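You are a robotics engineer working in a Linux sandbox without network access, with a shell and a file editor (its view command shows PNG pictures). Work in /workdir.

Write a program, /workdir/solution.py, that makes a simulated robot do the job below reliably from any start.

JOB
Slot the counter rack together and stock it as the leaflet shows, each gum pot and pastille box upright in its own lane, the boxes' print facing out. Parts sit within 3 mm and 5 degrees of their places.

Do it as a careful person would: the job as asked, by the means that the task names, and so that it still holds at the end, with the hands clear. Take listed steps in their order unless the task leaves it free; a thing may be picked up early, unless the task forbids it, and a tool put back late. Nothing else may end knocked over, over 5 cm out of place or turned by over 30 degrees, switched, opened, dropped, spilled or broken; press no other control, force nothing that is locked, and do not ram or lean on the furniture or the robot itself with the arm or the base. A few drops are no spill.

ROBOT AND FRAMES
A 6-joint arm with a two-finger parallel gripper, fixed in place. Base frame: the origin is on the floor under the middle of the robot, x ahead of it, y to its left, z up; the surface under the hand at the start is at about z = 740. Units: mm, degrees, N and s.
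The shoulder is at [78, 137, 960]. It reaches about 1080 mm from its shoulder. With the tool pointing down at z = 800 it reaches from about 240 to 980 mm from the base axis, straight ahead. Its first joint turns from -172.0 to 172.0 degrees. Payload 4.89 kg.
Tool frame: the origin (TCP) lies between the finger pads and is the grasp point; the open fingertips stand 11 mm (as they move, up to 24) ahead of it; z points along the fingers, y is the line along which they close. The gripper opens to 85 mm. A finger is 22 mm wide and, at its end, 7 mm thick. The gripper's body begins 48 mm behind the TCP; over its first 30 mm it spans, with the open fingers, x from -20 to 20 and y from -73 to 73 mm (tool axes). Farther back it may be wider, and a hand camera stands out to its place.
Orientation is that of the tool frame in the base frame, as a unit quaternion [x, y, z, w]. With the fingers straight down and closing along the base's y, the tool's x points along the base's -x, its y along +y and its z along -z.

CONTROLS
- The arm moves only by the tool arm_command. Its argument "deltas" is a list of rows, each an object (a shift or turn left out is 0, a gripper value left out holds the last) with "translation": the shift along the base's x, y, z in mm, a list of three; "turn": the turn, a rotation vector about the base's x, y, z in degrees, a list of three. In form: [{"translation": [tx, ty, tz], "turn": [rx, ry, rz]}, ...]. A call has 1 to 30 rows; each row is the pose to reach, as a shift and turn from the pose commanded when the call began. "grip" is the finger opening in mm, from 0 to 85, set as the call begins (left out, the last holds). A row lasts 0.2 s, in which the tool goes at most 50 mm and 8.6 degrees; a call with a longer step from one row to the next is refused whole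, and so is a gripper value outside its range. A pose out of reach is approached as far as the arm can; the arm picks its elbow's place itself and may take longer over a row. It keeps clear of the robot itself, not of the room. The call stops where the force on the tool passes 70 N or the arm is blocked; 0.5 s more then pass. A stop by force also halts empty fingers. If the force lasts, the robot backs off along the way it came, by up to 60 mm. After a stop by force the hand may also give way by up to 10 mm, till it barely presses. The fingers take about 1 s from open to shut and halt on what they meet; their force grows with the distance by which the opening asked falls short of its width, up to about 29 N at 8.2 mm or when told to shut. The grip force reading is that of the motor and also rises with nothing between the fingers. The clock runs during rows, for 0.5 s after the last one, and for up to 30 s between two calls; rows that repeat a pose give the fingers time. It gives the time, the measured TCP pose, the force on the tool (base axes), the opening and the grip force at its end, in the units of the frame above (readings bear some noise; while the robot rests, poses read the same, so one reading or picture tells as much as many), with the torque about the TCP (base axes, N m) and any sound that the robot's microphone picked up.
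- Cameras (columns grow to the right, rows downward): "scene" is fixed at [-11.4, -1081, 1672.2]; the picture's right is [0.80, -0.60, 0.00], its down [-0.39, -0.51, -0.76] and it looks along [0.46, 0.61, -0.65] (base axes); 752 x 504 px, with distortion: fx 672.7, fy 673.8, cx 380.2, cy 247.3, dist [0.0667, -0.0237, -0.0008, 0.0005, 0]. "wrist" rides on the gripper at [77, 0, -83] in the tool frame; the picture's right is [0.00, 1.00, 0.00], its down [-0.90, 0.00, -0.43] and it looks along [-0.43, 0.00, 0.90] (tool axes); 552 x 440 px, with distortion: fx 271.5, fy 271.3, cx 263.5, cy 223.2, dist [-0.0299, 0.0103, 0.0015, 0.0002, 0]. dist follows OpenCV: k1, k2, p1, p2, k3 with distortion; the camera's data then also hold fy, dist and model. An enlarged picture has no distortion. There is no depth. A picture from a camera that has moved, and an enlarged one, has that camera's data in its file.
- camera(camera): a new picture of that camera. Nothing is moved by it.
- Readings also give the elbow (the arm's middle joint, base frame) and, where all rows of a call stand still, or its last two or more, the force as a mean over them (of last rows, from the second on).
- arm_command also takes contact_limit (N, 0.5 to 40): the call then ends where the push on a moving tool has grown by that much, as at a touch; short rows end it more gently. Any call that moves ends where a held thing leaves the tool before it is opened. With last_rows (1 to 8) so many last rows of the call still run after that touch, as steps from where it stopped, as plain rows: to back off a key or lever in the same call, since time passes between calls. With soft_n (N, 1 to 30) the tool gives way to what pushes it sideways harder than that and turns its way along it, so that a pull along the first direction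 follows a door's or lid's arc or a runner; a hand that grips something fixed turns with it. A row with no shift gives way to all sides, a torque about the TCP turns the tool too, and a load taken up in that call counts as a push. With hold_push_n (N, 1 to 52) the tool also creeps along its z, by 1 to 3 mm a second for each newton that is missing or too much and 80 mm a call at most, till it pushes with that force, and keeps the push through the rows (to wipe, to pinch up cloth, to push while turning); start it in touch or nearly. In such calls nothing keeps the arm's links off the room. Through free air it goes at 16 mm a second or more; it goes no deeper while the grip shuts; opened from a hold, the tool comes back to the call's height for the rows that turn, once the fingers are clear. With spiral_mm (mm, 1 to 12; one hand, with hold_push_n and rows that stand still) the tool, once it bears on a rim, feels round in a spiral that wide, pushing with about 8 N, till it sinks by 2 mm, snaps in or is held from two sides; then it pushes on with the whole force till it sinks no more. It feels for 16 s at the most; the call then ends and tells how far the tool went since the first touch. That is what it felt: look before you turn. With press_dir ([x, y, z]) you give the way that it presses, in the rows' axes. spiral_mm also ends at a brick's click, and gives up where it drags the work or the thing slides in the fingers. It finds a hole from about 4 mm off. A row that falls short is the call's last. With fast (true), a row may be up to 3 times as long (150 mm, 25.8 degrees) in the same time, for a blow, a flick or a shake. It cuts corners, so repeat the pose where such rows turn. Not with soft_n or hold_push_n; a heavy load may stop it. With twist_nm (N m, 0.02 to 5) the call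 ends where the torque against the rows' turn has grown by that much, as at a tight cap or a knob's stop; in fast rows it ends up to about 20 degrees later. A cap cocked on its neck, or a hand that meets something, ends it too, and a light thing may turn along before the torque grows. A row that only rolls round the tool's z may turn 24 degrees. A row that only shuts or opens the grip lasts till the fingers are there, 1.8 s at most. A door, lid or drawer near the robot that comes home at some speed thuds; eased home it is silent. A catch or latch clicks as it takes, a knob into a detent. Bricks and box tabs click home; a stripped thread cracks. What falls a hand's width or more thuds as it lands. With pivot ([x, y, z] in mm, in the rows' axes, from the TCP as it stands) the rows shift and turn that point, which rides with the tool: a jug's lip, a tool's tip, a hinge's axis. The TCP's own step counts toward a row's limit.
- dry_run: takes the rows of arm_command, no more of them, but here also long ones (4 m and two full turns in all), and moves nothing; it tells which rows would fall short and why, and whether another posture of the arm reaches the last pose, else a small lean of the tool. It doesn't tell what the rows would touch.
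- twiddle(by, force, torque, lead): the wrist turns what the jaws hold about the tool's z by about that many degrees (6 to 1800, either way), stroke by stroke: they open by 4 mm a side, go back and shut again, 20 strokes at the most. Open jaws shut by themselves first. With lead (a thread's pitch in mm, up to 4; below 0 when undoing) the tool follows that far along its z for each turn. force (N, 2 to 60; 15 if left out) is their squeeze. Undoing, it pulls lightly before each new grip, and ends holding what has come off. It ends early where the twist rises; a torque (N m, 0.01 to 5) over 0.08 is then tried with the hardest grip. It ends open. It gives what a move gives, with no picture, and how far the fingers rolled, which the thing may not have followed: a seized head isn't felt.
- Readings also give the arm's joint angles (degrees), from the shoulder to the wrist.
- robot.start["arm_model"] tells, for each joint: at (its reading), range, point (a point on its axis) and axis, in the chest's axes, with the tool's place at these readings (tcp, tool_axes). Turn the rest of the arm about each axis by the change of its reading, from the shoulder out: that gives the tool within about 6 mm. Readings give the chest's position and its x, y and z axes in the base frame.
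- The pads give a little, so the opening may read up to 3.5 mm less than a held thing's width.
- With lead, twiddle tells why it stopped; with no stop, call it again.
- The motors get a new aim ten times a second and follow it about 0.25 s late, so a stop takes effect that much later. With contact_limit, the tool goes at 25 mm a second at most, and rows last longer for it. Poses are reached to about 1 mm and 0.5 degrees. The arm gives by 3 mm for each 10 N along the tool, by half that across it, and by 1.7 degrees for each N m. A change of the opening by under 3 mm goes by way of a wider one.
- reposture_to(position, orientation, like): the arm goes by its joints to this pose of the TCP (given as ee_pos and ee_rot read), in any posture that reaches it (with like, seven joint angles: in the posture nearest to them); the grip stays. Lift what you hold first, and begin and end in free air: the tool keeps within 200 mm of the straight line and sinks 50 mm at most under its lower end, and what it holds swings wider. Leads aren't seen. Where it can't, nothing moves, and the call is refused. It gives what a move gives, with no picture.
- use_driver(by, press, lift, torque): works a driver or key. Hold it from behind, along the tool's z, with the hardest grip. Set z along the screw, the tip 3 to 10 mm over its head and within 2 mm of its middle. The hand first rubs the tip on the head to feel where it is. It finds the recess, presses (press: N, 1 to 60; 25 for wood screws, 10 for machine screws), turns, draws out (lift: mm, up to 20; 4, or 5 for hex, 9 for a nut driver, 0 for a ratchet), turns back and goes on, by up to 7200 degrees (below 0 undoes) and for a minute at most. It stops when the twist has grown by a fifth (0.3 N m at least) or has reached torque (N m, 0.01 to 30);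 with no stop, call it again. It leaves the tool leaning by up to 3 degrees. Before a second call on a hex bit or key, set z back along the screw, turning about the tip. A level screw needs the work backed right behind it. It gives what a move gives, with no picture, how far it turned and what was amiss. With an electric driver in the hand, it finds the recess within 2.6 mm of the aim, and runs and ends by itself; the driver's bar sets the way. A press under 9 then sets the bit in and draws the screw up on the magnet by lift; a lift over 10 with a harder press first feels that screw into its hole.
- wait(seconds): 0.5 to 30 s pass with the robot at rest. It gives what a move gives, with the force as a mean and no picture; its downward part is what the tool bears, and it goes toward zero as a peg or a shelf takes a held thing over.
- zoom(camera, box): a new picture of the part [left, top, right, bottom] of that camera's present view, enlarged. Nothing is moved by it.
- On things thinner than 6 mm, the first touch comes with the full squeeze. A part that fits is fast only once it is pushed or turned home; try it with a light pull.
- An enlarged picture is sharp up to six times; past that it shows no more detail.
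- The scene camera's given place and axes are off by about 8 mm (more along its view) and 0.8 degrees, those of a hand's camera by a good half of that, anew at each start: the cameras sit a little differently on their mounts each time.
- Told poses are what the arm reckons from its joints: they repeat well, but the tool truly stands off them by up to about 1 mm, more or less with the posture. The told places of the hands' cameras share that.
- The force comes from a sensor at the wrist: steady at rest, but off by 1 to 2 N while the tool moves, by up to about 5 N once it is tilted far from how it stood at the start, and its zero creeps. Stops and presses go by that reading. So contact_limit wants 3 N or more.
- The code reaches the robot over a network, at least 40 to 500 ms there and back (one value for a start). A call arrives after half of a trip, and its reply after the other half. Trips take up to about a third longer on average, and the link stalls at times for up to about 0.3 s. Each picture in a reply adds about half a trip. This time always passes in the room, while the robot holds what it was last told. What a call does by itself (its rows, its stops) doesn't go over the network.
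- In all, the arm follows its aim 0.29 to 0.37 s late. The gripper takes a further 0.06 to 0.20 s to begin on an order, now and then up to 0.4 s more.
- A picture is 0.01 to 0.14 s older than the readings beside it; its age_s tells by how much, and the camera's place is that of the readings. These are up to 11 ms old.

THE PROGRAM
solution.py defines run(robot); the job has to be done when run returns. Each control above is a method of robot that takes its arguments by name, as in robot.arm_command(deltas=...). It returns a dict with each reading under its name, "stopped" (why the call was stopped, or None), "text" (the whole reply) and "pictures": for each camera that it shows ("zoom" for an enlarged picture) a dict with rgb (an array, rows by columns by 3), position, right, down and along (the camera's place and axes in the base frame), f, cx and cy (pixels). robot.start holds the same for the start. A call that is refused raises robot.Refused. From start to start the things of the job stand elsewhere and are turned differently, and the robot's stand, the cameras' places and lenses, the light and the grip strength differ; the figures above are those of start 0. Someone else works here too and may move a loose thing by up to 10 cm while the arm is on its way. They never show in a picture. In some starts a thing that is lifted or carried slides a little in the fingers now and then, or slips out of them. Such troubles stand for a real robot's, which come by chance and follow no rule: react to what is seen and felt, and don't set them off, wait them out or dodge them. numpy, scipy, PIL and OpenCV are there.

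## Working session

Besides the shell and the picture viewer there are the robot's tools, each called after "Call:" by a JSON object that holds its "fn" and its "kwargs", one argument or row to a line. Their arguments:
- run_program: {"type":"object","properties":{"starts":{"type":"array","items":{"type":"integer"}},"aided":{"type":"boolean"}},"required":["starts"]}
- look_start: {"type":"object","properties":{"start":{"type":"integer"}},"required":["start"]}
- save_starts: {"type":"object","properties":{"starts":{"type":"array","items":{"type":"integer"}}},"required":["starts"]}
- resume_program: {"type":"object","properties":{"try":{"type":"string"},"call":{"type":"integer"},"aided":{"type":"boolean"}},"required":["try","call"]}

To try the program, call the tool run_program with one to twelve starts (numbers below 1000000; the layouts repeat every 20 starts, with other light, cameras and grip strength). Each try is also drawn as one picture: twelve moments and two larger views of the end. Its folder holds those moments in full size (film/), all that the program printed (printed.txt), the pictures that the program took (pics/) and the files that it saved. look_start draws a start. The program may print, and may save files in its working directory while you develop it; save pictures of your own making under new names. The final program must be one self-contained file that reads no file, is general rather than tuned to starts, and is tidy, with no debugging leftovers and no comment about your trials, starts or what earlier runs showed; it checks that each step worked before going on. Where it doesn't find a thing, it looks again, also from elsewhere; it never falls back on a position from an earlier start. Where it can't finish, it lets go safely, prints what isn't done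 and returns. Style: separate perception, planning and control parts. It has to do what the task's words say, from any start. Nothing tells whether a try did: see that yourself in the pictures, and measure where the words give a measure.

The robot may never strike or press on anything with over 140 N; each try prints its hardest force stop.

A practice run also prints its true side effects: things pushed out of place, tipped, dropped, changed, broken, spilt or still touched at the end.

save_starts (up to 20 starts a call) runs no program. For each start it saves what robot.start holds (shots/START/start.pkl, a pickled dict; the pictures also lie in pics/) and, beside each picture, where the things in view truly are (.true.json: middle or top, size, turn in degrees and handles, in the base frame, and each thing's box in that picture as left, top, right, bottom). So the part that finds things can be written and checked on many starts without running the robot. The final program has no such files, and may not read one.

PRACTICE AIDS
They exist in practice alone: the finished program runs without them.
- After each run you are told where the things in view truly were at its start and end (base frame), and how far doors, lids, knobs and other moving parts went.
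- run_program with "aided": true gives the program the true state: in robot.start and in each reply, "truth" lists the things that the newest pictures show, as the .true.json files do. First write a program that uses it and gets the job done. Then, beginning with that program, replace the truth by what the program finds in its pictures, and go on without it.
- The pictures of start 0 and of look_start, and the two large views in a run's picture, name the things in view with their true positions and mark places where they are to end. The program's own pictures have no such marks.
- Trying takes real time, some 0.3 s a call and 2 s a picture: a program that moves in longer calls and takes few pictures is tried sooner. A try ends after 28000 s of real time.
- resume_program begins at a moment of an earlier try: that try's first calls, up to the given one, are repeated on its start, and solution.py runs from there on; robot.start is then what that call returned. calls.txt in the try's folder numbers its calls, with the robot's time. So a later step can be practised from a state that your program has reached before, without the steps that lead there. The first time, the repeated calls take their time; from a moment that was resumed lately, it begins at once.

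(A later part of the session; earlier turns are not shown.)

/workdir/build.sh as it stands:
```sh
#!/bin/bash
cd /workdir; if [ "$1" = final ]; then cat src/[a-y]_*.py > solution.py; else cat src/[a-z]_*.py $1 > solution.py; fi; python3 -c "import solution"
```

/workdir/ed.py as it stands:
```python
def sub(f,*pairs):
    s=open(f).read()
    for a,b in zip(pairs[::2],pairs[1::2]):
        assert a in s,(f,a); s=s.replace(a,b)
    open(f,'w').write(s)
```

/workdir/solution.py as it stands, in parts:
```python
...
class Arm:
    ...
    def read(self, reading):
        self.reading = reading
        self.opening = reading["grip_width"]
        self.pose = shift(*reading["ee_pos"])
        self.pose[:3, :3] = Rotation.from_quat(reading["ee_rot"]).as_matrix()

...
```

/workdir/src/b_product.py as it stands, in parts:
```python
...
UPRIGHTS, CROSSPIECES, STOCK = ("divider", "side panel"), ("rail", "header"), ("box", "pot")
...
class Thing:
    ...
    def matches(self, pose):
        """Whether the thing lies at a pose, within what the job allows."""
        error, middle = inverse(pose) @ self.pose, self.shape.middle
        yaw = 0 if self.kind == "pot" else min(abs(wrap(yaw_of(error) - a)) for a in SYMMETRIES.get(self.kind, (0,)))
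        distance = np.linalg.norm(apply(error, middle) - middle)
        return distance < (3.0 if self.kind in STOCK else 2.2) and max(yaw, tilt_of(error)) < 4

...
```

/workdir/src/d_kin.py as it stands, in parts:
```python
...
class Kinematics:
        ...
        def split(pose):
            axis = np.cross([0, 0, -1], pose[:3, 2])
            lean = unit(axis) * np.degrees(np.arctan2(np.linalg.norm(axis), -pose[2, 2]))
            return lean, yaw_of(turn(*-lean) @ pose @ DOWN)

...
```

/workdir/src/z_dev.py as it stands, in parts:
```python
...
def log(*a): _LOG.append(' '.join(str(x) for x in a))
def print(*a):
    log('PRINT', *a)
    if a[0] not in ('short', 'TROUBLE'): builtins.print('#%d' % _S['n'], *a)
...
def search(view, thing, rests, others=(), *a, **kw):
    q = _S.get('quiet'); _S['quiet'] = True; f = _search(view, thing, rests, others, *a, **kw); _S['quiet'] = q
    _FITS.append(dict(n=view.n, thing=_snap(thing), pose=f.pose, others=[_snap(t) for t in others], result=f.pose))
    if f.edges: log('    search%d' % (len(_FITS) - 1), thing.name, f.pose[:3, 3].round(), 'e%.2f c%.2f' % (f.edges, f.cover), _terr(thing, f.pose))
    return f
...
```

```bash
cd /workdir && grep -n "pot" runs/036_start166/log.txt | awk -F: '$1>500' | cut -c1-150 | head -60
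```

```text
513:    fit186 follow blue pot [ 1.32  1.07  0.    0.   -0.   -0.28] e0.78 c0.80 true-est [ 0.2  1.4 -0.3] yaw -3.6 tilt 0/0.0
557:    fit199 follow blue pot [ 1.05  1.73  0.    0.   -0.   -0.37] e0.79 c0.92 true-est [ 0.4  0.7 -0.3] yaw -3.5 tilt 0/0.0
580:  = MOVE blue pot tilt 0>0 base lean 0>0 w38 [ 517. -390.  775.] [ 729. -269.  760.]
581:>> take blue pot
587:    fit210 follow blue pot [ 2.03  1.6   0.    0.    0.   -0.54] e0.82 c0.91 true-est [-1.   0.1 -0.3] yaw -43.4 tilt 0/0.0
588:    fit211 follow green pot [ 0.91 -1.67 -0.    0.   -0.    0.02] e0.64 c0.76 true-est [ 0.4  2.2 -0.2] yaw -7.0 tilt 0/0.0
592:    fit212 follow blue pot [ 2.91  0.76  0.   -0.   -0.    1.68] e0.81 c0.96 true-est [-2.2  0.1 -0.3] yaw 44.4 tilt 0/0.0
599:>> put blue pot
607:>> insert blue pot
609:>> look_close blue pot
613:    fit219 look_close blue pot [-0.43 -0.74  0.    0.    0.   -0.  ] e0.67 c0.95 true-est [-2.1 -1.2 -0.3] yaw 44.4 tilt 0/0.1
615:>> sink blue pot
627:    fit223 seat_of blue pot [-3.34  0.45  0.   -0.01  0.    0.55] e0.70 c0.84 true-est [ 0.5 -0.9 -2. ] yaw 43.9 tilt 0/0.0
634:    fit227 seat_of blue pot [-3.25  0.67  0.02 -0.01 -0.    0.46] e0.67 c0.92 true-est [ 0.3 -1.  -2.3] yaw 44.0 tilt 0/0.0
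635:  = MOVE blue pot tilt 0>0 base lean 0>0 w38 [ 732. -270.  795.] [ 729. -269.  760.]
636:>> take blue pot
643:    fit232 follow green pot [-0.65 -0.76  0.    0.   -0.    0.11] e0.71 c0.75 true-est [ 2.   1.3 -0.3] yaw -7.1 tilt 0/0.0
647:    fit233 follow blue pot [-0.51  0.1   0.   -0.   -0.   -0.8 ] e0.89 c0.86 true-est [-0.2 -0.9 -2.3] yaw 44.8 tilt 0/0.0
654:>> put blue pot
662:>> insert blue pot
664:>> look_close blue pot
668:    fit240 look_close blue pot [-0.56 -0.02 -0.   -0.    0.   -0.  ] e0.68 c0.96 true-est [-1.4 -0.5 -2.3] yaw 44.4 tilt 0/0.1
670:>> sink blue pot
682:    fit244 seat_of blue pot [-2.01  0.88  0.   -0.01  0.01 -0.11] e0.60 c0.81 true-est [ 0.9  0.  -1.9] yaw 44.5 tilt 0/0.0
683:  = MOVE green pot tilt 0>0 base lean 0>0 w38 [ 464. -599.  775.] [ 720. -333.  760.]
684:>> take green pot
688:    fit246 follow green pot [1.4  0.16 0.   0.   0.   0.08] e0.84 c0.86 true-est [-0.4  0.  -0.3] yaw -27.1 tilt 0/0.0
689:    fit247 follow pink pot [ 1.07 -0.3   0.    0.   -0.    1.5 ] e0.79 c0.90 true-est [ 0.2  2.1 -0.3] yaw 20.1 tilt 0/0.0
693:    fit248 follow green pot [ 1.78 -1.44  0.    0.    0.    1.55] e0.81 c0.88 true-est [-2.   0.3 -0.3] yaw -28.5 tilt 0/0.0
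700:>> put green pot
708:>> insert green pot
710:>> look_close green pot
714:    fit255 look_close green pot [ 0.18 -0.48 -0.    0.    0.   -0.  ] e0.60 c0.80 true-est [-2.3 -1.2 -0.2] yaw -27.8 tilt 0/0.3
716:>> sink green pot
728:    fit259 seat_of green pot [-3.65  1.07  0.01 -0.    0.01  1.51] e0.59 c0.86 true-est [ 0.2 -0.4 -1.8] yaw -29.1 tilt 0/0.0
735:    fit263 seat_of green pot [-3.57  0.99  0.   -0.01  0.01  0.64] e0.65 c0.77 true-est [ 0.1 -0.5 -2.1] yaw -28.2 tilt 0/0.0
736:  = MOVE green pot tilt 0>0 base lean 0>0 w38 [ 723. -333.  795.] [ 720. -333.  760.]
737:>> take green pot
745:    fit266 follow green pot [-0.62 -0.42  0.   -0.   -0.    0.77] e0.86 c0.81 true-est [-0.6 -0.8 -2.2] yaw -29.0 tilt 0/0.0
752:>> put green pot
760:>> insert green pot
762:>> look_close green pot
766:    fit273 look_close green pot [-0.31 -0.17 -0.   -0.01  0.    0.  ] e0.50 c0.81 true-est [-0.4 -0.3 -2.6] yaw -28.7 tilt 0/0.1
768:>> sink green pot
780:    fit277 seat_of green pot [-1.19  0.77  0.02 -0.    0.01  0.05] e0.63 c0.87 true-est [-0.  -0.7 -1.9] yaw -28.6 tilt 0/0.0
781:  = MOVE pink pot tilt 0>0 base lean 0>0 w38 [ 551. -722.  775.] [ 710. -397.  760.]
782:>> take pink pot
785:    fit278 follow pink pot [ 1.    0.61  0.    0.    0.   -0.21] e0.77 c0.93 true-est [-1.1  0.5 -0.3] yaw 1.8 tilt 0/0.0
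789:    fit279 follow pink pot [ 1.98 -0.09  0.   -0.   -0.    1.99] e0.85 c0.97 true-est [-2.2 -0.  -0.3] yaw -0.4 tilt 0/0.0
796:>> put pink pot
804:>> insert pink pot
806:>> look_close pink pot
810:    fit286 look_close pink pot [-0.7 -0.8  0.  -0.  -0.  -0. ] e0.60 c0.87 true-est [-2.5 -1.2 -0.2] yaw -0.5 tilt 0/0.4
812:>> sink pink pot
824:    fit290 seat_of pink pot [-2.11  1.41  0.03 -0.    0.01  0.68] e0.74 c0.89 true-est [ 0.4 -0.8 -1.9] yaw -1.2 tilt 0/0.0
847:    fit309 seat_of blue pot [-1.9   0.79  0.01 -0.01  0.   -0.14] e0.63 c0.82 true-est [ 1.   0.2 -1.9] yaw 44.6 tilt 0/0.0
848:    fit310 seat_of green pot [-1.28  0.48  0.01 -0.01  0.01 -1.79] e0.59 c0.85 true-est [ 0.  -0.4 -1.9] yaw -26.8 tilt 0/0.0
849:    fit311 seat_of pink pot [-2.08  1.4   0.02 -0.    0.01  0.54] e0.71 c0.89 true-est [ 0.4 -0.5 -1.9] yaw -1.1 tilt 0/0.0
```

```bash
cd /workdir && python3 - <<'E'
import re,glob,numpy as np
D={'pot':[],'box':[]}
for f in sorted(glob.glob('runs/03[456]*/log.txt')+glob.glob('runs/040*/log.txt')):
    cur=None;rows=[]
    for l in open(f):
        m=re.match(r'>> take (\w+) (pot|box)',l)
        if m: cur=(m[1],m[2]); rows=[]
        if not cur: continue
        m=re.search(r'(follow|look_close|seat_of) %s %s \[([^\]]*)\].*?(?:true-est|T) \[([^\]]*)\]'%cur,l)
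        if m:
            rows.append((m[1],np.array(m[2].split(),float)[:2],np.array(m[3].split(),float)))
            if m[1]=='seat_of':
                if [r[0] for r in rows]==['follow','follow','look_close','seat_of']: D[cur[1]].append(np.r_[rows[0][2],rows[1][2],rows[2][2],rows[3][2]])
                cur=None
for k,v in D.items():
    v=np.array(v); print(k,len(v)); print(np.median(v,0).round(2).reshape(4,3)); print((1.48*np.median(abs(v-np.median(v,0)),0)).round(2).reshape(4,3))
E
```

```text
pot 126
[[ 0.4  0.3 -0.3]
 [-0.4 -0.2 -0.3]
 [-0.3  0.  -0.4]
 [ 0.2  0.1 -0.3]]
[[0.59 0.67 0.  ]
 [0.59 0.59 0.  ]
 [1.04 0.59 0.44]
 [0.59 0.59 0.44]]
box 126
[[ 0.    0.    0.  ]
 [ 0.   -0.1   0.  ]
 [ 0.15 -0.2  -0.1 ]
 [ 0.1   0.3   0.  ]]
[[0.44 0.59 0.  ]
 [0.59 0.59 0.  ]
 [1.11 0.67 0.44]
 [0.74 0.67 0.44]]
```

```bash
cd /workdir && python3 - <<'E'
from ed import sub
sub('src/b_product.py','(3.0 if self.kind in STOCK else 2.2)','(2.5 if self.kind in STOCK else 2.2)',
'"""Whether the thing lies at a pose, within what the job allows."""','"""Whether the thing lies at a pose, a little closer than the job demands."""')
E
./build.sh final; cat src/a_head.py | head -60; sed -n 275,403p src/c_see.py; cat src/e_arm.py
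```

```text
"""Slots the counter rack together and stocks it as its leaflet shows.

Units are mm, degrees and N. Poses are 4 x 4 matrices in the robot's base frame.
The parts of this file: geometry, product, perception, planning, control, job.
"""
from contextlib import nullcontext, suppress
from dataclasses import dataclass, field
from itertools import chain, islice, product

import cv2
import numpy as np
from scipy.ndimage import gaussian_filter1d
from scipy.optimize import least_squares
from scipy.spatial import ConvexHull, cKDTree
from scipy.spatial.transform import Rotation


# ================================================================ geometry

def shift(x=0.0, y=0.0, z=0.0):
    pose = np.eye(4)
    pose[:3, 3] = x, y, z
    return pose


def turn(x=0.0, y=0.0, z=0.0):
    pose = np.eye(4)
    pose[:3, :3] = cv2.Rodrigues(np.radians([x, y, z]))[0]
    return pose


def nudge(six):
    """The pose made of a shift (first three) and a rotation vector (last three)."""
    pose = turn(*six[3:])
    pose[:3, 3] = six[:3]
    return pose


def as_six(pose):
    return np.r_[pose[:3, 3], Rotation.from_matrix(pose[:3, :3]).as_rotvec(degrees=True)]


def inverse(pose):
    result = np.eye(4)
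    result[:3, :3] = pose[:3, :3].T
    result[:3, 3] = -pose[:3, :3].T @ pose[:3, 3]
    return result


def apply(pose, points):
    return np.asarray(points, float) @ pose[:3, :3].T + pose[:3, 3]


def unit(vectors):
    return vectors / (np.linalg.norm(vectors, axis=-1, keepdims=True) + 1e-12)


def wrap(angle):
    return (angle + 180.0) % 360.0 - 180.0

        areas = np.abs((normals * unit(triangles[:, 0] - view.eye)).sum(1))
        chosen = triangles[random.choice(len(areas), 400, p=areas / areas.sum())]
        points = (chosen * random.dirichlet([1, 1, 1], 400)[:, :, None]).sum(1)
        columns, rows = np.int32(view.project(points[view.shows(points, hiding)]) + 0.5).T
        weight = areas.sum() * (0.1 if thing.colour == "white" else 1)
        alike, pixels = np.minimum(2 * view.mask(thing.colour)[rows, columns], 1), view.rgb[rows, columns]
        legible = (pixels.max(1) - 0.12) / 0.1 * (np.median(pixels / view.ceiling, axis=1) < 0.96)
        right += weight * alike.sum()
        shown += weight * np.clip(np.maximum(legible, alike), 0.2, 1).sum()
    return right, shown


def outline_matches(view, thing, rests):
    """Poses, best first, at which a thing's outline matches patches of its colours."""
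    members = thing.members()
    corners = np.concatenate([apply(at, t.shape.vertices) for t, at in members])
    radius = np.linalg.norm(np.ptp(corners, axis=0)) / 2
    level = apply(rests[0], corners)[:, 2].mean()
    unseen = view.paint(view.blank(), view.hand, 1) > 0
    colours = sorted({t.colour for t, _ in members} - {"white"}) or ["white"]
    keys = [c for c in colours if c != "wood"] or colours
    alike = {c: view.mask(DISTINCT.get(c, c)) for c in colours}

    def around(seed):
        half = int(min(1.5 * radius * view.scale(seed), 450)) + 4
        shrink = max(1, half // 45)
        half -= half % shrink
        pixel = np.int32(view.project(seed))

        def small(image):
            return cv2.resize(np.float32(image), None, fx=1 / shrink, fy=1 / shrink, interpolation=cv2.INTER_AREA)

        window = np.float32([[1, 0, 2 * half - pixel[0]], [0, 1, 2 * half - pixel[1]]])
        masks = [small(cv2.warpAffine(np.where(unseen, 0.3, alike[c]), window, (4 * half, 4 * half), borderValue=0.3))
                 for c in colours]
        for rest in rests:
            pose = shift(*(seed - apply(rest, corners).mean(0))[:2]) @ rest
            canvas = np.zeros((2 * half, 2 * half), np.uint8)
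            order = [members[0]] + sorted(members[1:], key=lambda m: -np.linalg.norm((pose @ m[1])[:3, 3] - view.eye))
            for part, at in order:
                number = colours.index(part.colour) + 1 if part.colour in colours else 0
                view.paint(canvas, apply(pose @ at, part.shape.triangles), number, pixel - half)
            scores = 0
            for number, mask in enumerate(masks, 1):
                inside = small(canvas == number)
                band = cv2.dilate(inside, np.ones((9, 9))) - inside
                template = inside / (inside.sum() + 1) - band / (band.sum() + 1)
                scores = scores + cv2.matchTemplate(mask, template, cv2.TM_CCORR) / len(masks)
            _, score, _, spot = cv2.minMaxLoc(scores)
            found = view.on_level(view.project(seed) + np.array(spot) * shrink - half, level)
            yield score, shift(*(found - seed)) @ pose

    patches = np.uint8((np.max([alike[c] for c in keys], axis=0) > 0.5) & ~unseen)
    bridge = 2 * int(0.2 * radius * view.scale(view.on_level(view.size / 2, level))) + 1
    count, labels = cv2.connectedComponents(cv2.dilate(cv2.medianBlur(patches, 3), np.ones((bridge, bridge))))
    seeds = []
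    for label in range(1, count):
        pixels = np.argwhere((labels == label) & (patches > 0))[:, ::-1]
        seed = view.on_level(pixels.mean(0), level)
        share = len(pixels) / (radius * view.scale(seed)) ** 2
        if share > 0.04 and np.hypot(*seed[:2]) < 1400:
            seeds.append((share, seed))

    matches = []
    for _, seed in sorted(seeds, key=lambda s: -s[0])[:5]:
        score, pose = max(around(seed), key=lambda m: m[0])
        if score > 0.2:
            matches += around(np.r_[apply(pose, corners).mean(0)[:2], level])
    return sorted(matches, key=lambda m: -m[0])


def standing_poses(kind):
    turns = {"pot": [0], "box": range(0, 180, 12)}.get(kind, range(0, 360, 10))
    return [shift(z=TABLE_Z) @ turn(z=yaw) for yaw in turns]


def search(view, thing, rests, others=(), doubt=1.0):
    """Finds a thing anywhere in a view, resting on the table in one of the given ways."""
    matches = outline_matches(view, thing, rests)
    tried, best, best_score = [], Fit(thing.pose), 0.0
    for score, pose in matches:
        if score < max(0.55 if thing.kind == "box" else 0.35, 0.7 * matches[0][0]) or len(tried) == 4:
            break
        if any(np.all(np.less(gap_between(pose, other), (25, 15))) for other in tried):
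            continue
        tried.append(pose)
        frame = shift(*apply(pose, thing.shape.middle)) @ turn(z=yaw_of(pose))
        found = fit([view], thing, pose, (3, 3, 0.5 * doubt, 0.1 * doubt, 0.1 * doubt, 4), others, frame)
        if found.score * score > best_score:
            best, best_score = found, found.score * score
    return best


def mount_correction(sightings):
    """Where the hand camera sits off its told place, from (view, seen pose) pairs of the rack's base.

    Gives the correction, the pose of the base and the largest disagreement in standard deviations.
    """
    marks = np.array([(x, y, z) for x in (-100, 0, 100)
                      for y, z in ((-65, LOW_TIER), (-15, LOW_TIER), (5, HIGH_TIER), (65, HIGH_TIER))])
    pixels = [view.project(apply(pose, marks)) for view, pose in sightings]
    jitter = np.array([0.25, 0.25, 0.25, 0.05, 0.05, 0.05])
    guess = levelled(sightings[0][1])

    def residuals(x):
        base = guess @ nudge(x[6:12])
        result = [x[:3] / 5, x[3:6] / 0.5, [base[2, 3] - TABLE_Z], x[9:11] / 0.1, x[12:]]
        for (view, _), seen, error in zip(sightings, pixels, x[12:].reshape(-1, 6)):
            local = apply(inverse(view.told @ nudge(x[:6]) @ nudge(error * jitter)) @ base, marks)
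            result.append((local[:, :2] / local[:, 2:] * view.f + view.middle - seen).ravel() / 0.2)
        return np.concatenate(result)

    x = least_squares(residuals, np.zeros(12 + 6 * len(sightings))).x
    return nudge(x[:6]), levelled(guess @ nudge(x[6:12])), np.abs(x[12:]).max()


def scene_correction(view, sightings):
    """Where the scene camera sits off its told place, from (seen, true) pairs of points."""
    seen, true = np.array(sightings).transpose(1, 0, 2)

    def residuals(x):
        local = apply(inverse(view.told @ nudge(x)), true)
        misses = local[:, :2] / local[:, 2:] * view.f + view.middle - view.project(seen)
        return np.r_[x[:3] / 20, x[3:] / 1.5, misses.ravel() / 0.5]

    rough = least_squares(residuals, np.zeros(6), loss="soft_l1").x
    return nudge(least_squares(residuals, rough, loss="cauchy", f_scale=2).x)


# ================================================================ control

class Trouble(Exception):
    """A step did not work out as planned."""


class Dropped(Trouble):
    """The load has left the fingers."""


class Missed(Trouble):
    """A grasp has not brought a thing up."""


class Arm:
    """Moves the tool to absolute poses. Its pose is the measured one, its aim the one last commanded."""

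    def __init__(self, robot):
        self.robot = robot
        self.kinematics = Kinematics(robot.start)
        self.load, self.grasp = [], None
        self.read(robot.start)
        self.aim = self.pose

    def read(self, reading):
        self.reading = reading
        self.opening = reading["grip_width"]
        self.pose = shift(*reading["ee_pos"])
        self.pose[:3, :3] = Rotation.from_quat(reading["ee_rot"]).as_matrix()

    def follow(self, poses, **options):
        """Goes through the poses; tells whether the last one was reached with no stop."""
        for first in range(0, len(poses), 30):
            part = poses[first:first + 30]
            rows = [{"translation": (p[:3, 3] - self.aim[:3, 3]).tolist(),
                     "turn": as_six(p @ inverse(self.aim))[3:].tolist()} for p in part]
            try:
                self.read(self.robot.arm_command(deltas=rows, **options))
            except self.robot.Refused as refusal:
                raise Trouble(f"the arm refused a move ({refusal})") from refusal
            distance, angle = gap_between(part[-1], self.pose)
            stop = self.reading["stopped"] or ""
            reached = not stop and distance < 9 and angle < 4
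            if not reached and "out of reach" in self.reading["text"]:
                self.kinematics.barred.append(poses[-1])
            if "row's line" in stop and angle < 2:
                way = unit(part[-1][:3, 3] - self.aim[:3, 3])
                self.aim = shift(*way * (way @ (self.pose - self.aim)[:3, 3])) @ self.aim
            else:
                pressing = not stop and np.linalg.norm(self.reading["ft_force"]) > 10
                self.aim = part[-1] if reached or pressing else self.pose
            if self.load and ("left the tool" in stop or self.opening < self.grasp.least):
                raise Dropped(f"the {self.load[0].name} slipped out of the fingers")
            if not reached:
                return False
        return True

    def path(self, goals, step, angle):
        poses = [self.aim]
        for goal in goals:
            poses += self.kinematics.line(poses[-1], goal, step, angle)
        return poses[1:]

    def move(self, *goals, step=45.0, **options):
        """Goes through free air."""
        if not self.follow(self.path(goals, step, 8.0), **options):
            raise Trouble("the arm was stopped on its way")
        error = as_six(inverse(self.aim) @ self.pose)
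        self.aim = self.aim @ nudge(error * (0.3 if np.linalg.norm(error) < 1.2 else 0.8))

    def feel(self, goal, force, step=5.0):
        """Goes slowly toward a pose; tells whether it met that much force before it got there."""
        return not self.follow(self.path([goal], step, 2.0), contact_limit=force)

    def press(self, goal):
        """Aims at a pose close by, whatever is in the way, and gives the force on the tool there."""
        self.follow(self.path([goal], 4.0, 2.0) + [goal] * 4)
        return np.array(self.reading.get("mean force", self.reading["ft_force"]))

    def weigh(self):
        """The downward force on the tool at rest."""
        return -self.press(self.aim)[2]

    def grip(self, opening):
        self.follow([self.aim], grip=float(np.clip(opening, 0, 85)))
        return self.opening


class Eyes:
    """Takes views with the two cameras."""

    def __init__(self, robot, arm):
        self.robot, self.arm = robot, arm
        self.first = robot.start["pictures"]
        self.white = {name: table_colour(self.first[name]) for name in ("scene", "wrist")}
        self.correction = {"scene": np.eye(4), "wrist": np.eye(4)}
        self.mounts = [inverse(arm.pose) @ camera_pose(self.first["wrist"])]
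        self.mount = self.mounts[0]

    def average_mount(self):
        self.mount = self.mount @ nudge(np.mean([as_six(inverse(self.mount) @ m) for m in self.mounts], axis=0))

    def look(self, camera="wrist", points=None, margin=15):
        """A view enlarged to the points, or else a whole one."""
        lens = self.first[camera]
        size = np.array(lens["rgb"].shape[1::-1])
        box = np.r_[0, 0, size]
        if points is not None:
            pose = self.arm.pose @ self.mount if camera == "wrist" else camera_pose(lens)
            local = apply(inverse(pose @ self.correction[camera]), points)
            pixels = local[:, :2] / np.maximum(local[:, 2:], 1) * lens["f"] + (lens["cx"], lens["cy"])
            margin = np.maximum(margin, (130 - np.ptp(pixels, axis=0)) / 2)
            low = np.clip(pixels.min(0) - margin, 0, size - 130)
            box = np.r_[low, np.clip(pixels.max(0) + margin, low + 130, size)]
        picture = self.robot.zoom(camera=camera, box=[int(v) for v in box])["pictures"]["zoom"]
        blocks = finger_blocks(self.arm.opening)
        if camera == "wrist":
            self.mounts.append(inverse(self.arm.pose) @ camera_pose(picture))
            self.arm.pose = camera_pose(picture) @ inverse(self.mount)
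        else:
            blocks += HOUSING_BLOCKS
        hand = apply(self.arm.pose, joined(*[block(*b) for b in blocks])[0])
        return View(picture, self.white[camera], self.correction[camera], hand)
```

```bash
cd /workdir && sed -n 1,19p src/d_plan.py; sed -n 42,421p src/d_plan.py
```

```text
GRIP_WIDTHS = {"box": 46.0, "pot": 37.6}
# Where a part can be pinched: x and z in its frame, the axis along which the fingers close, and its width there.
HOLDS = {
    "box": [(0, z, axis, width) for z in (40, 60, 20) for axis, width in ((0, 46), (1, 32))] + [(0, 40, 2, 80)],
    "pot": [(0, z, 1, 40.2) for z in (32, 16, 42)] + [(0, 35, 2, 70)],
    "divider": [(1, 48, 1, 5), (-30, 28, 1, 5), (40, 55, 1, 5), (0, 10, 1, 5), (-62, 20, 1, 5), (63, 40, 1, 5),
                (15, 30.5, 2, 61), (38, 30.5, 2, 61), (-44, 18, 2, 36), (-61, 18, 2, 36),
                (-68, 35, 1, 5), (69, 55, 1, 5)],
    "side panel": [(10, 55, 1, 5), (-35, 30, 1, 5), (45, 85, 1, 5), (0, 10, 1, 5), (-62, 20, 1, 5), (63, 40, 1, 5),
                   (-7, 37, 2, 74), (-44, 22, 2, 44), (-61, 22, 2, 44), (-68, 43, 1, 5), (69, 88, 1, 5), (54, 96, 1, 5)],
    "rail": [(0, 25.5, 1, 5), (0, 14, 1, 5), (-70, 20, 1, 5), (70, 20, 1, 5),
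             (0, 14, 2, 28), (-60, 14, 2, 28), (60, 14, 2, 28)],
    "header": [(0, 115, 1, 5), (0, 30, 1, 5), (-80, 100, 1, 5), (80, 100, 1, 5)],
}
# Where the header board can be taken by an edge that juts out: x and z in its frame, and the way that the edge faces.
LIPS = ([(x, 130, 0) for x in (0, -45, 45, -85, 85)] + [(x, 0, 180) for x in (0, -65, 65)]
        + [(112 * side, z, 90 * side) for z in (65, 40, 90, 15, 105) for side in (1, -1)])


    lined_up: "Grasp" = None

    @property
    def held(self):
        return self.lined_up or self

    @property
    def opening(self):
        return self.width + 4.5

    @property
    def least(self):
        """The opening below which nothing is between the fingers."""
        return max(self.width - 4.0, 2.5)

    @property
    def closing(self):
        """The opening to ask for: a gentle squeeze, except on a plate."""
        return self.width - (8.0 if self.edgewise else 5.0)


def pinch(point, yaw, pitch, width, at_end=False):
    """The grasp that has a point of the thing between the pads, 9 mm from their ends."""
    tool = shift(*point) @ turn(z=yaw) @ turn(y=-pitch) @ DOWN @ shift(z=9 - fingertip(width))
    return Grasp(tool, width, abs(pitch) / 5, at_end)


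def top_grasps(kind):
    width = GRIP_WIDTHS.get(kind, 5.0)
    if kind == "pot":
        return [pinch((0, 0, 61), 0, pitch, width) for pitch in (0, 10, 20, 25, 30, 35, 40, 50)]
    if kind == "box":
        return [pinch((0, -2, 69), yaw, pitch, width) for yaw in (90, -90) for pitch in (0, 10, -10, 20, -20, 30, 40)]
    point = {"divider": (7, 0, 50.5), "side panel": (10, 0, 48), "rail": (0, 0, 21.5), "header": (0, 0, 98)}[kind]
    return [pinch(point, yaw, pitch, width) for yaw in (0, 180) for pitch in (0, 10, 20, 30)]


def end_grasps():
    """Slanting grasps at the end of a rail, for where the header board leaves no room above it."""
    return [pinch((side * (inset - 112), 0, 15), yaw, pitch, 5.0, True)
            for inset, pitch in ((1, 30), (3, 35), (5, 40), (7, 45)) for side, yaw in ((1, 0), (-1, 180))]


def lip_grasps(pose):
    """Grasps with one finger under a raised edge of the header board, where it lies too flat to be met squarely."""
    upper, depth = np.sign(pose[2, 1]), 10.0
    for (x, z, facing), skew, yaw in product(LIPS, (15, 28, 38, 46), (0, 180)):
        edge, hand = shift(x, 0, z) @ turn(y=facing), turn(z=yaw) @ DOWN
        if abs(pose[2, 1]) > 0.6 and (pose @ edge)[2, 3] > TABLE_Z + 12:
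            width = (5 + depth * np.sin(np.radians(skew))) / np.cos(np.radians(skew))
            askew = edge @ shift(0, -2.5 * upper) @ turn(x=-upper * skew) @ shift(0, upper * width / 2)
            cost = 5 + skew / 20 + abs(apply(inverse(edge), SHAPES["header"].middle)[0]) / 25
            yield Grasp(askew @ hand @ shift(z=depth - fingertip(width)), width, cost,
                        lined_up=Grasp(edge @ hand @ shift(z=depth + skew / 20 - fingertip(5)), 5.0))


def free_grasps(kind, pose):
    """Grasps from whichever side is up, for a part that lies any way."""
    grasps, up = [], pose[2, :3]
    for number, (x, z, axis, width) in enumerate(HOLDS[kind]):
        closing, point, edgewise = np.eye(3)[axis], np.array([x, 0.0, z]), axis == 2 and kind not in STOCK
        if edgewise or (kind, axis) == ("pot", 1):
            closing = unit(np.cross(up, (1, 0, 0) if edgewise else (1e-3, 0, 1)))
        if abs(closing @ up) > 0.75 or (edgewise and abs(closing[2]) < 0.6):
            continue
        down = unit((closing @ up) * closing - up)
        if edgewise:
            point, width = point + down * width / 2 * abs(up[2]), np.abs(closing) @ (0, 5, width)
        for side, pitch in product((1, -1), (0, 20, -20, 38, -38, 45, -45, 52, -52)):
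            tool = shift(*point)
            tool[:3, :3] = np.c_[np.cross(side * closing, down), side * closing, down] @ turn(y=pitch)[:3, :3]
            if edgewise:
                # From edge to edge of a flat plate, only the lowest corners of the fingertips reach beside it.
                tool = tool @ shift(11 * np.sign(pitch), 0, -fingertip(width))
                grasps += [Grasp(shift(*depth * down) @ tool, width, number / 2 + 12 / depth, edgewise=True)
                           for depth in (2.1, 7)]
            else:
                grasps.append(Grasp(tool @ shift(z=8 - fingertip(width)), width, 1 + number / 2))
    return grasps


def raised(tool, height):
    """The tool's pose at some height above a grasp, in the plane of the pads."""
    way = (0, 0, 1) - tool[2, 1] * tool[:3, 1]
    return shift(*height * way / way[2]) @ tool


class Zone:
    """The part of the room that is known to be free: over the things as they first stood, and up to the robot."""

    def __init__(self, points, shoulder):
        self.table = cv2.convexHull(np.float32(points[:, :2]))
        self.air = cv2.convexHull(np.float32(np.r_[points, [shoulder]][:, :2]))

    def excess(self, point, hull=None):
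        """How far a point lies outside."""
        return -cv2.pointPolygonTest(self.air if hull is None else hull, tuple(point[:2]), True)

    def confined(self, pose, margin):
        """The pose shifted toward the middle till it lies no more than a margin outside."""
        while self.excess(pose[:3, 3]) > margin:
            pose = shift(*10 * unit(self.air.mean((0, 1)) - pose[:2, 3])) @ pose
        return pose


class Obstacles:
    """Distances from the hand and the wrist to the things on the table."""

    def __init__(self, things, kinematics, zone):
        points = np.concatenate([[[0, 0, 0]]] + [t.surface for t in things])
        self.points = points[np.unique(np.int32(points / 3), axis=0, return_index=True)[1]]
        self.kinematics, self.zone = kinematics, zone

    def distances(self, points):
        """The level distance from each point to the nearest obstacle."""
        return cKDTree(self.points[:, :2]).query(points[:, :2])[0]

    def clearance(self, tool, opening):
        """The least gap while the hand comes down to a pose."""
        blocks = np.array(finger_blocks(opening) + HOUSING_BLOCKS, float)
        middles, halves = blocks.mean(2), np.ptp(blocks, axis=2) / 2
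        gaps = [30.0, (apply(tool, middles)[:, 2] - halves @ np.abs(tool[2, :3])).min() - TABLE_Z + 1]
        points = apply(inverse(tool), self.points)
        way = np.arange(0, 130, 8)[:, None] * (inverse(tool) @ raised(tool, 1))[:3, 3]
        for middle, half in zip(middles, halves):
            near = points[np.all(np.abs(points - middle - way[-1] / 2) < half + np.abs(way[-1]) / 2 + 7, axis=1)]
            if len(near):
                gaps.append((np.abs(near - middle - way[:, None]) - half).max(2).min())
            if min(gaps) < 0:
                return min(gaps)
        joints = self.kinematics.wrist_joints(tool)
        for centre in np.r_[joints, (joints[1:] + joints[:-1]) / 2]:
            gaps += [np.linalg.norm(self.points - centre, axis=1).min() - 70, centre[2] - 70 - TABLE_Z]
        return min(gaps)

    def cost(self, tool, opening):
        """How awkward it is to bring the hand down to a pose; infinite where it cannot be done."""
        kinematics, lean = self.kinematics, 180 - tilt_of(tool)
        if lean > 56 or self.zone.excess(apply(tool, (0, 0, -250))) > max(self.zone.excess(tool[:3, 3]), 0) + 45:
            return np.inf
        if not (kinematics.reaches(tool) and kinematics.reaches(raised(tool, 45))):
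            return np.inf
        gap = self.clearance(tool, opening)
        if gap < 0.5:
            return np.inf
        return max(0.0, 6 - gap) ** 2 / 5 + abs(kinematics.solve(tool)[1]) / 150 + (lean / 30) ** 2 + 8 * abs(tool[2, 1])


@dataclass
class Move:
    """One grasp that takes a thing to a place in a holder or, with no holder, on the table.

    The thing's poses at the source and at the place are each turned by one of its symmetries to suit the arm.
    """
    thing: Thing
    grasp: Grasp
    source: np.ndarray
    holder: Thing
    place: np.ndarray

    @property
    def target(self):
        return self.holder.pose @ self.place if self.holder else self.place

    @property
    def in_rack(self):
        return bool(self.holder) and self.holder.kind == "base"

    @property
    def slots_in(self):
        return bool(self.holder) and self.thing.kind not in STOCK

    @property
    def rise(self):
        """A height above the target at which the thing is clear of all rims, even if it has slid in the fingers."""
        return {"header": 80, "pot": 70}.get(self.thing.kind, 58) if self.in_rack else 32

    @property
    def ledge(self):
        """A pose close to the target at which a plate misses its slot and rests on level ground."""
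        if not self.in_rack:
            return shift(z=STAND_HEIGHT - GROOVE_FLOOR) @ self.target @ shift(0, 6.5)
        return self.target @ (shift(20, 10, HIGH_TIER - SLOT_FLOOR) if self.thing.kind in UPRIGHTS else shift(9, 0, 13))


@dataclass
class Push:
    """A level stroke of the shut fingers that slides a fallen thing along the table."""
    thing: Thing
    tool: np.ndarray
    way: np.ndarray


class Planner:
    """Works out the moves for one part, with the other things as they stand now.

    Misses are poses of the tool at which a grasp has failed.
    """

    def __init__(self, thing, others, kinematics, zone, misses=()):
        self.thing, self.others, self.kinematics, self.zone, self.misses = thing, others, kinematics, zone, misses
        self.base = next(t for t in others if t.kind == "base")
        self.stands = [t for t in others if t.kind.endswith("stand")]
        self.obstacles = Obstacles(others, kinematics, zone)

    def moves(self, place, stuck=False):
        """Moves that get the part on toward its place, best first, then those that make room; the reverse if stuck."""
        ways = self.advances(place), self.preparations()
        return chain(*reversed(ways) if stuck else ways)

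    def advances(self, place):
        thing, kind = self.thing, self.thing.kind
        standing = tilt_of(thing.pose) < 15
        if standing and tilt_of(thing.pose) > 0.1 and not thing.holder and kind not in STOCK:
            yield from self.transfers(top_grasps(kind), self.grooves(self.stands))
        if standing:
            yield from self.transfers(top_grasps(kind), [(self.base, self.base.pose @ place)])
        if kind == "rail" and standing and thing.holder in self.stands:
            yield from self.transfers(end_grasps(), self.grooves([thing.holder]))
        else:
            yield from self.stock_turns() if kind in STOCK else self.plate_turns(free_grasps(kind, thing.pose))
        if kind == "header":
            yield from self.plate_turns(list(lip_grasps(thing.pose)))

    def preparations(self):
        thing = self.thing
        # A push may lay the header board flat on the table, where it cannot be gripped.
        if tilt_of(thing.pose) < 15 or (thing.kind == "header" and thing.centre[2] > TABLE_Z + 6):
            yield from chain(self.clearances(50), () if thing.holder else self.pushes())
        elif thing.kind != "header":
            yield from chain(self.clearances(8), self.pushes(), self.clearances(50))

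    def stock_turns(self):
        """Moves to an empty place: upright, or else lying with its top toward the robot, or else away from it."""
        kind, tilt = self.thing.kind, tilt_of(self.thing.pose)
        grasps = free_grasps(kind, self.thing.pose) + (top_grasps(kind) if tilt < 45 else [])
        for lengthwise, (pitch, yaws) in product((False, True), ((0, [0]), (-90, [0, 30, -30]), (90, [30, -30]))):
            rests = [turn(z=yaw) @ turn(y=pitch) @ turn(z=roll) for yaw in yaws for roll in ([0, 90] if kind == "box" else [0])]
            yield from self.transfers([g for g in grasps if (g.width > 60) == lengthwise], self.table_places(rests))

    def plate_turns(self, grasps):
        """Moves that stand a fallen plate upright, or first on its end or top, or else lay it where there is room."""
        def stances(pitches):
            yield from (place for pitch in pitches for place in self.grooves(self.stands, pitch))
            if kind in UPRIGHTS or not pitches[0]:
                yield from self.table_places([turn(z=yaw) @ turn(y=pitches[0]) for yaw in (135, -135, 45, -45, 90, -90)])

        def onto_end(grasps, source):
            for move in self.transfers(grasps, ends, source):
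                if any(self.transfers(free_grasps(kind, move.target), upright, move.target)):
                    yield move

        kind, pose = self.thing.kind, self.thing.pose
        upright = list(stances([0]))
        yield from self.transfers(grasps, upright)
        ends = list(stances([90, -90]))
        yield from onto_end(grasps, pose)
        if kind == "header":
            yield from self.transfers(grasps, self.grooves(self.stands, 180) if tilt_of(pose) < 165 else ())
        else:
            yaws = [turn(z=yaw) for yaw in (0, 180, 90, -90)]
            for move in self.transfers(grasps, self.table_places([yaw @ turn(x=roll) for yaw in yaws for roll in (90, -90)])):
                if any(onto_end(free_grasps(kind, move.target), move.target)):
                    yield move
            if 0.3 < abs(pose[2, 1]) < 0.998:
                yield from self.transfers(grasps, self.table_places([yaw @ pose for yaw in yaws]))

    def pushes(self):
        """Strokes that slide a hemmed-in part toward the open, those that gain the most room first."""
        thing, obstacles, options = self.thing, self.obstacles, []
        points = apply(thing.pose, thing.shape.skin)
        footprint, around = cKDTree(points[:, :2]), cKDTree(obstacles.points[:, :2])

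        def clashes(way):
            gaps, nearest = footprint.query((obstacles.points - way)[:, :2], distance_upper_bound=1.5)
            return np.sum(obstacles.points[gaps < np.inf, 2] > points[nearest[gaps < np.inf], 2] + 6)

        def room(way):
            return np.minimum(around.query((points[::8] + way)[:, :2])[0], 50).mean()

        alleys = [yaw_of(t.pose) + angle for t in (self.base, *self.stands) for angle in range(0, 360, 90)]
        for heading in [*alleys, *range(0, 360, 15)]:
            frame = shift(*thing.centre[:2]) @ turn(z=heading)
            for length in range(20, 261, 20):
                way = length * frame[:3, 0]
                if clashes(way) > clashes(0) + 8 or self.zone.excess(thing.centre + way, self.zone.table) > 50:
                    break
                gain = room(way) - room(0) - length / 25
                if gain > 2 or (length == 40 and heading in alleys):
                    options.append((gain, frame, length))
        itself = Obstacles([thing], self.kinematics, self.zone)
        options.sort(key=lambda option: -option[0])
        for aside, (_, frame, length), yaw, level in product((0, 9, -9), options, (90, -90, 0, 180), (-4, 1.5)):
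            ahead = apply(inverse(frame), points)
            ahead = ahead[np.abs(ahead[:, 1] - aside) < 11]
            rear = ahead[ahead[:, 0] < ahead[:, 0].min() + 8].min(0)
            tool = frame @ shift(rear[0] - 20, aside, rear[2] + level + fingertip(0)) @ turn(z=yaw) @ DOWN
            if itself.clearance(tool, 0) > 1 and all(
                    obstacles.cost(shift(*step * frame[:3, 0]) @ tool, 0) < np.inf for step in range(0, length + 21, 20)):
                yield Push(thing, tool, (length + 12) * frame[:3, 0])

    def clearances(self, distance):
        """Moves that take away a neighbour that stands within some distance."""
        thing = self.thing
        near = Obstacles([thing], self.kinematics, self.zone)
        gaps = {t: near.distances(t.surface).min() for t in self.others
                if t.kind in HOLDS and t.holder is not self.base and tilt_of(t.pose) < 15}
        for other in sorted((t for t in gaps if gaps[t] < distance), key=lambda t: gaps[t] - t.shape.high[2] / 4):
            planner = Planner(other, [thing] + [t for t in self.others if t is not other], self.kinematics, self.zone)
            grooves = [] if other.kind in STOCK else planner.grooves(self.stands)
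            places = chain(grooves, planner.table_places([turn(z=yaw) for yaw in (0, 90)]))
            yield from (move for move in planner.transfers(top_grasps(other.kind) + free_grasps(other.kind, other.pose), places)
                        if near.distances(apply(move.target, other.shape.points)).min() > gaps[other] + 25)

    def transfers(self, grasps, targets, source=None):
        """For each (holder, pose) target that one grasp can serve, the best such move."""
        thing = self.thing
        source = thing.pose if source is None else source
        turns = [turn(z=angle) for angle in SYMMETRIES.get(thing.kind, (0,))]

        def best_turn(pose, grasp):
            # A rail held by its end stays low, so it cannot be swung round.
            poses = [pose @ t for t in turns if not grasp.at_end or (pose @ t)[:3, 0] @ source[:3, 0] > 0]
            cost, pose = min(((self.obstacles.cost(p @ grasp.tool, grasp.opening), p) for p in poses),
                             key=lambda option: option[0])
            if cost < np.inf:
                itself = Obstacles([Thing(thing.kind, thing.colour, pose)], self.kinematics, self.zone)
                cost += 0 if itself.clearance(pose @ grasp.tool, grasp.opening + 4) > 0 else np.inf
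                cost += 3 * sum(all(np.less(gap_between(pose @ grasp.tool, miss), 6)) for miss in self.misses)
            return cost, pose

        takes = [(grasp, *best_turn(source, grasp)) for grasp in grasps]
        takes = sorted(((grasp.cost + cost, grasp, pose) for grasp, cost, pose in takes), key=lambda take: take[0])
        for holder, target in targets:
            best, least = None, np.inf
            for take, grasp, pose in takes:
                if take >= least:
                    break
                put, turned = best_turn(target, grasp.held)
                if take + put < least:
                    best = Move(thing, grasp, pose, holder, inverse(holder.pose) @ turned if holder else turned)
                    least = take + put
            if best:
                yield best

    def grooves(self, stands, pitch=0):
        """Places in the stands where the plate can stand, upright or pitched onto an end, roomiest first."""
        plate, places = self.thing, []
        rest = resting(plate.shape, turn(y=pitch))
        yaws = (0,) if plate.kind in SYMMETRIES else (0, 180)
        for stand in stands:
            around = Obstacles([t for t in self.others if t is not stand], self.kinematics, self.zone)
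            for y, x, yaw in product(groove_offsets(stand), (0, -20, 20), yaws):
                pose = stand.pose @ shift(x, y, GROOVE_FLOOR) @ turn(z=yaw) @ rest
                room = around.distances(apply(pose, plate.shape.points)).min()
                if room > 8 and (pitch or any(around.clearance(pose @ g.tool, g.opening) > 2
                                              for g in top_grasps(plate.kind) if not g.cost)):
                    places.append((abs(x) - min(room, 50), stand, pose))
        return [place[1:] for place in sorted(places, key=lambda p: p[0])]

    def table_places(self, rests):
        """Empty places on the table that a leaning hand can get at, best first. The rests face away from the robot."""
        thing, kinematics = self.thing, self.kinematics
        spots = np.mgrid[-500:501:30, -700:701:30, 0:1].reshape(3, -1).T + self.base.pose[:3, 3]
        radius = np.ptp(thing.shape.vertices, axis=0).max() / 2
        room = self.obstacles.distances(spots) - radius
        order = np.argsort(np.linalg.norm(spots - thing.centre, axis=1) - 5 * np.minimum(room, 70))

        def frames(margin, yaws):
            hands = [DOWN] + [turn(z=yaw) @ turn(y=-45) @ DOWN for yaw in yaws]
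            for spot in spots[order[room[order] > 15]]:
                if self.zone.excess(spot, self.zone.table) < margin and self.zone.excess(spot) < 10 - radius:
                    frame = shift(*spot[:2], TABLE_Z) @ turn(z=kinematics.bearing(spot))
                    if all(self.obstacles.cost(frame @ shift(z=35) @ hand, 60) < np.inf for hand in hands):
                        yield frame

        usable = chain(islice(frames(10, [0]), 16), islice(frames(90, [90, -90]), 6))
        return ((None, frame @ resting(thing.shape, rest)) for frame in usable for rest in rests)
```

```bash
cd /workdir && python3 - <<'E'
import re,ast
s=open('solution.py').read(); t=ast.parse(s)
names={n.name for n in ast.walk(t) if isinstance(n,(ast.FunctionDef,ast.ClassDef))}|{n.id for n in ast.walk(t) if isinstance(n,ast.Name) and isinstance(n.ctx,ast.Store)}|{n.attr for n in ast.walk(t) if isinstance(n,ast.Attribute) and isinstance(n.ctx,ast.Store)}|{a.asname or a.name for n in ast.walk(t) if isinstance(n,(ast.Import,ast.ImportFrom)) for a in n.names}
print('used once:',[n for n in names if len(re.findall(r'\b%s\b'%n,s))<2])
print(len(s.splitlines()),'lines; longest',max(map(len,s.splitlines())), sum(len(l)>120 for l in s.splitlines()))
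print([l for l in s.splitlines() if re.search(r'truth|open\(|pickle|debug|\btrial|print\(|sleep',l)])
print(len(re.findall(r'\n\n\n\n',s)))
E
awk 'length>120{print FILENAME":"FNR": "length}' src/[a-y]_*.py | tr '\n' ' '
```

```text
used once: ['run']
2141 lines; longest 132 21
['        print(f"Stopped: {trouble}.")', '    print("Not done: " + ", ".join(left) if left else "The rack is built and stocked.")']
1
src/b_product.py:148: 124 src/c_see.py:107: 122 src/c_see.py:108: 129 src/c_see.py:167: 124 src/c_tumble.py:13: 123 src/c_tumble.py:28: 125 src/c_tumble.py:87: 131 src/c_tumble.py:146: 126 src/d_plan.py:10: 121 src/d_plan.py:25: 122 src/d_plan.py:187: 121 src/d_plan.py:279: 128 src/d_plan.py:287: 121 src/d_plan.py:303: 126 src/d_plan.py:340: 122 src/d_plan.py:353: 128 src/f_bench.py:155: 124 src/f_bench.py:158: 125 src/f_bench.py:160: 132 src/f_bench.py:189: 127 src/g_job.py:126: 124 
```

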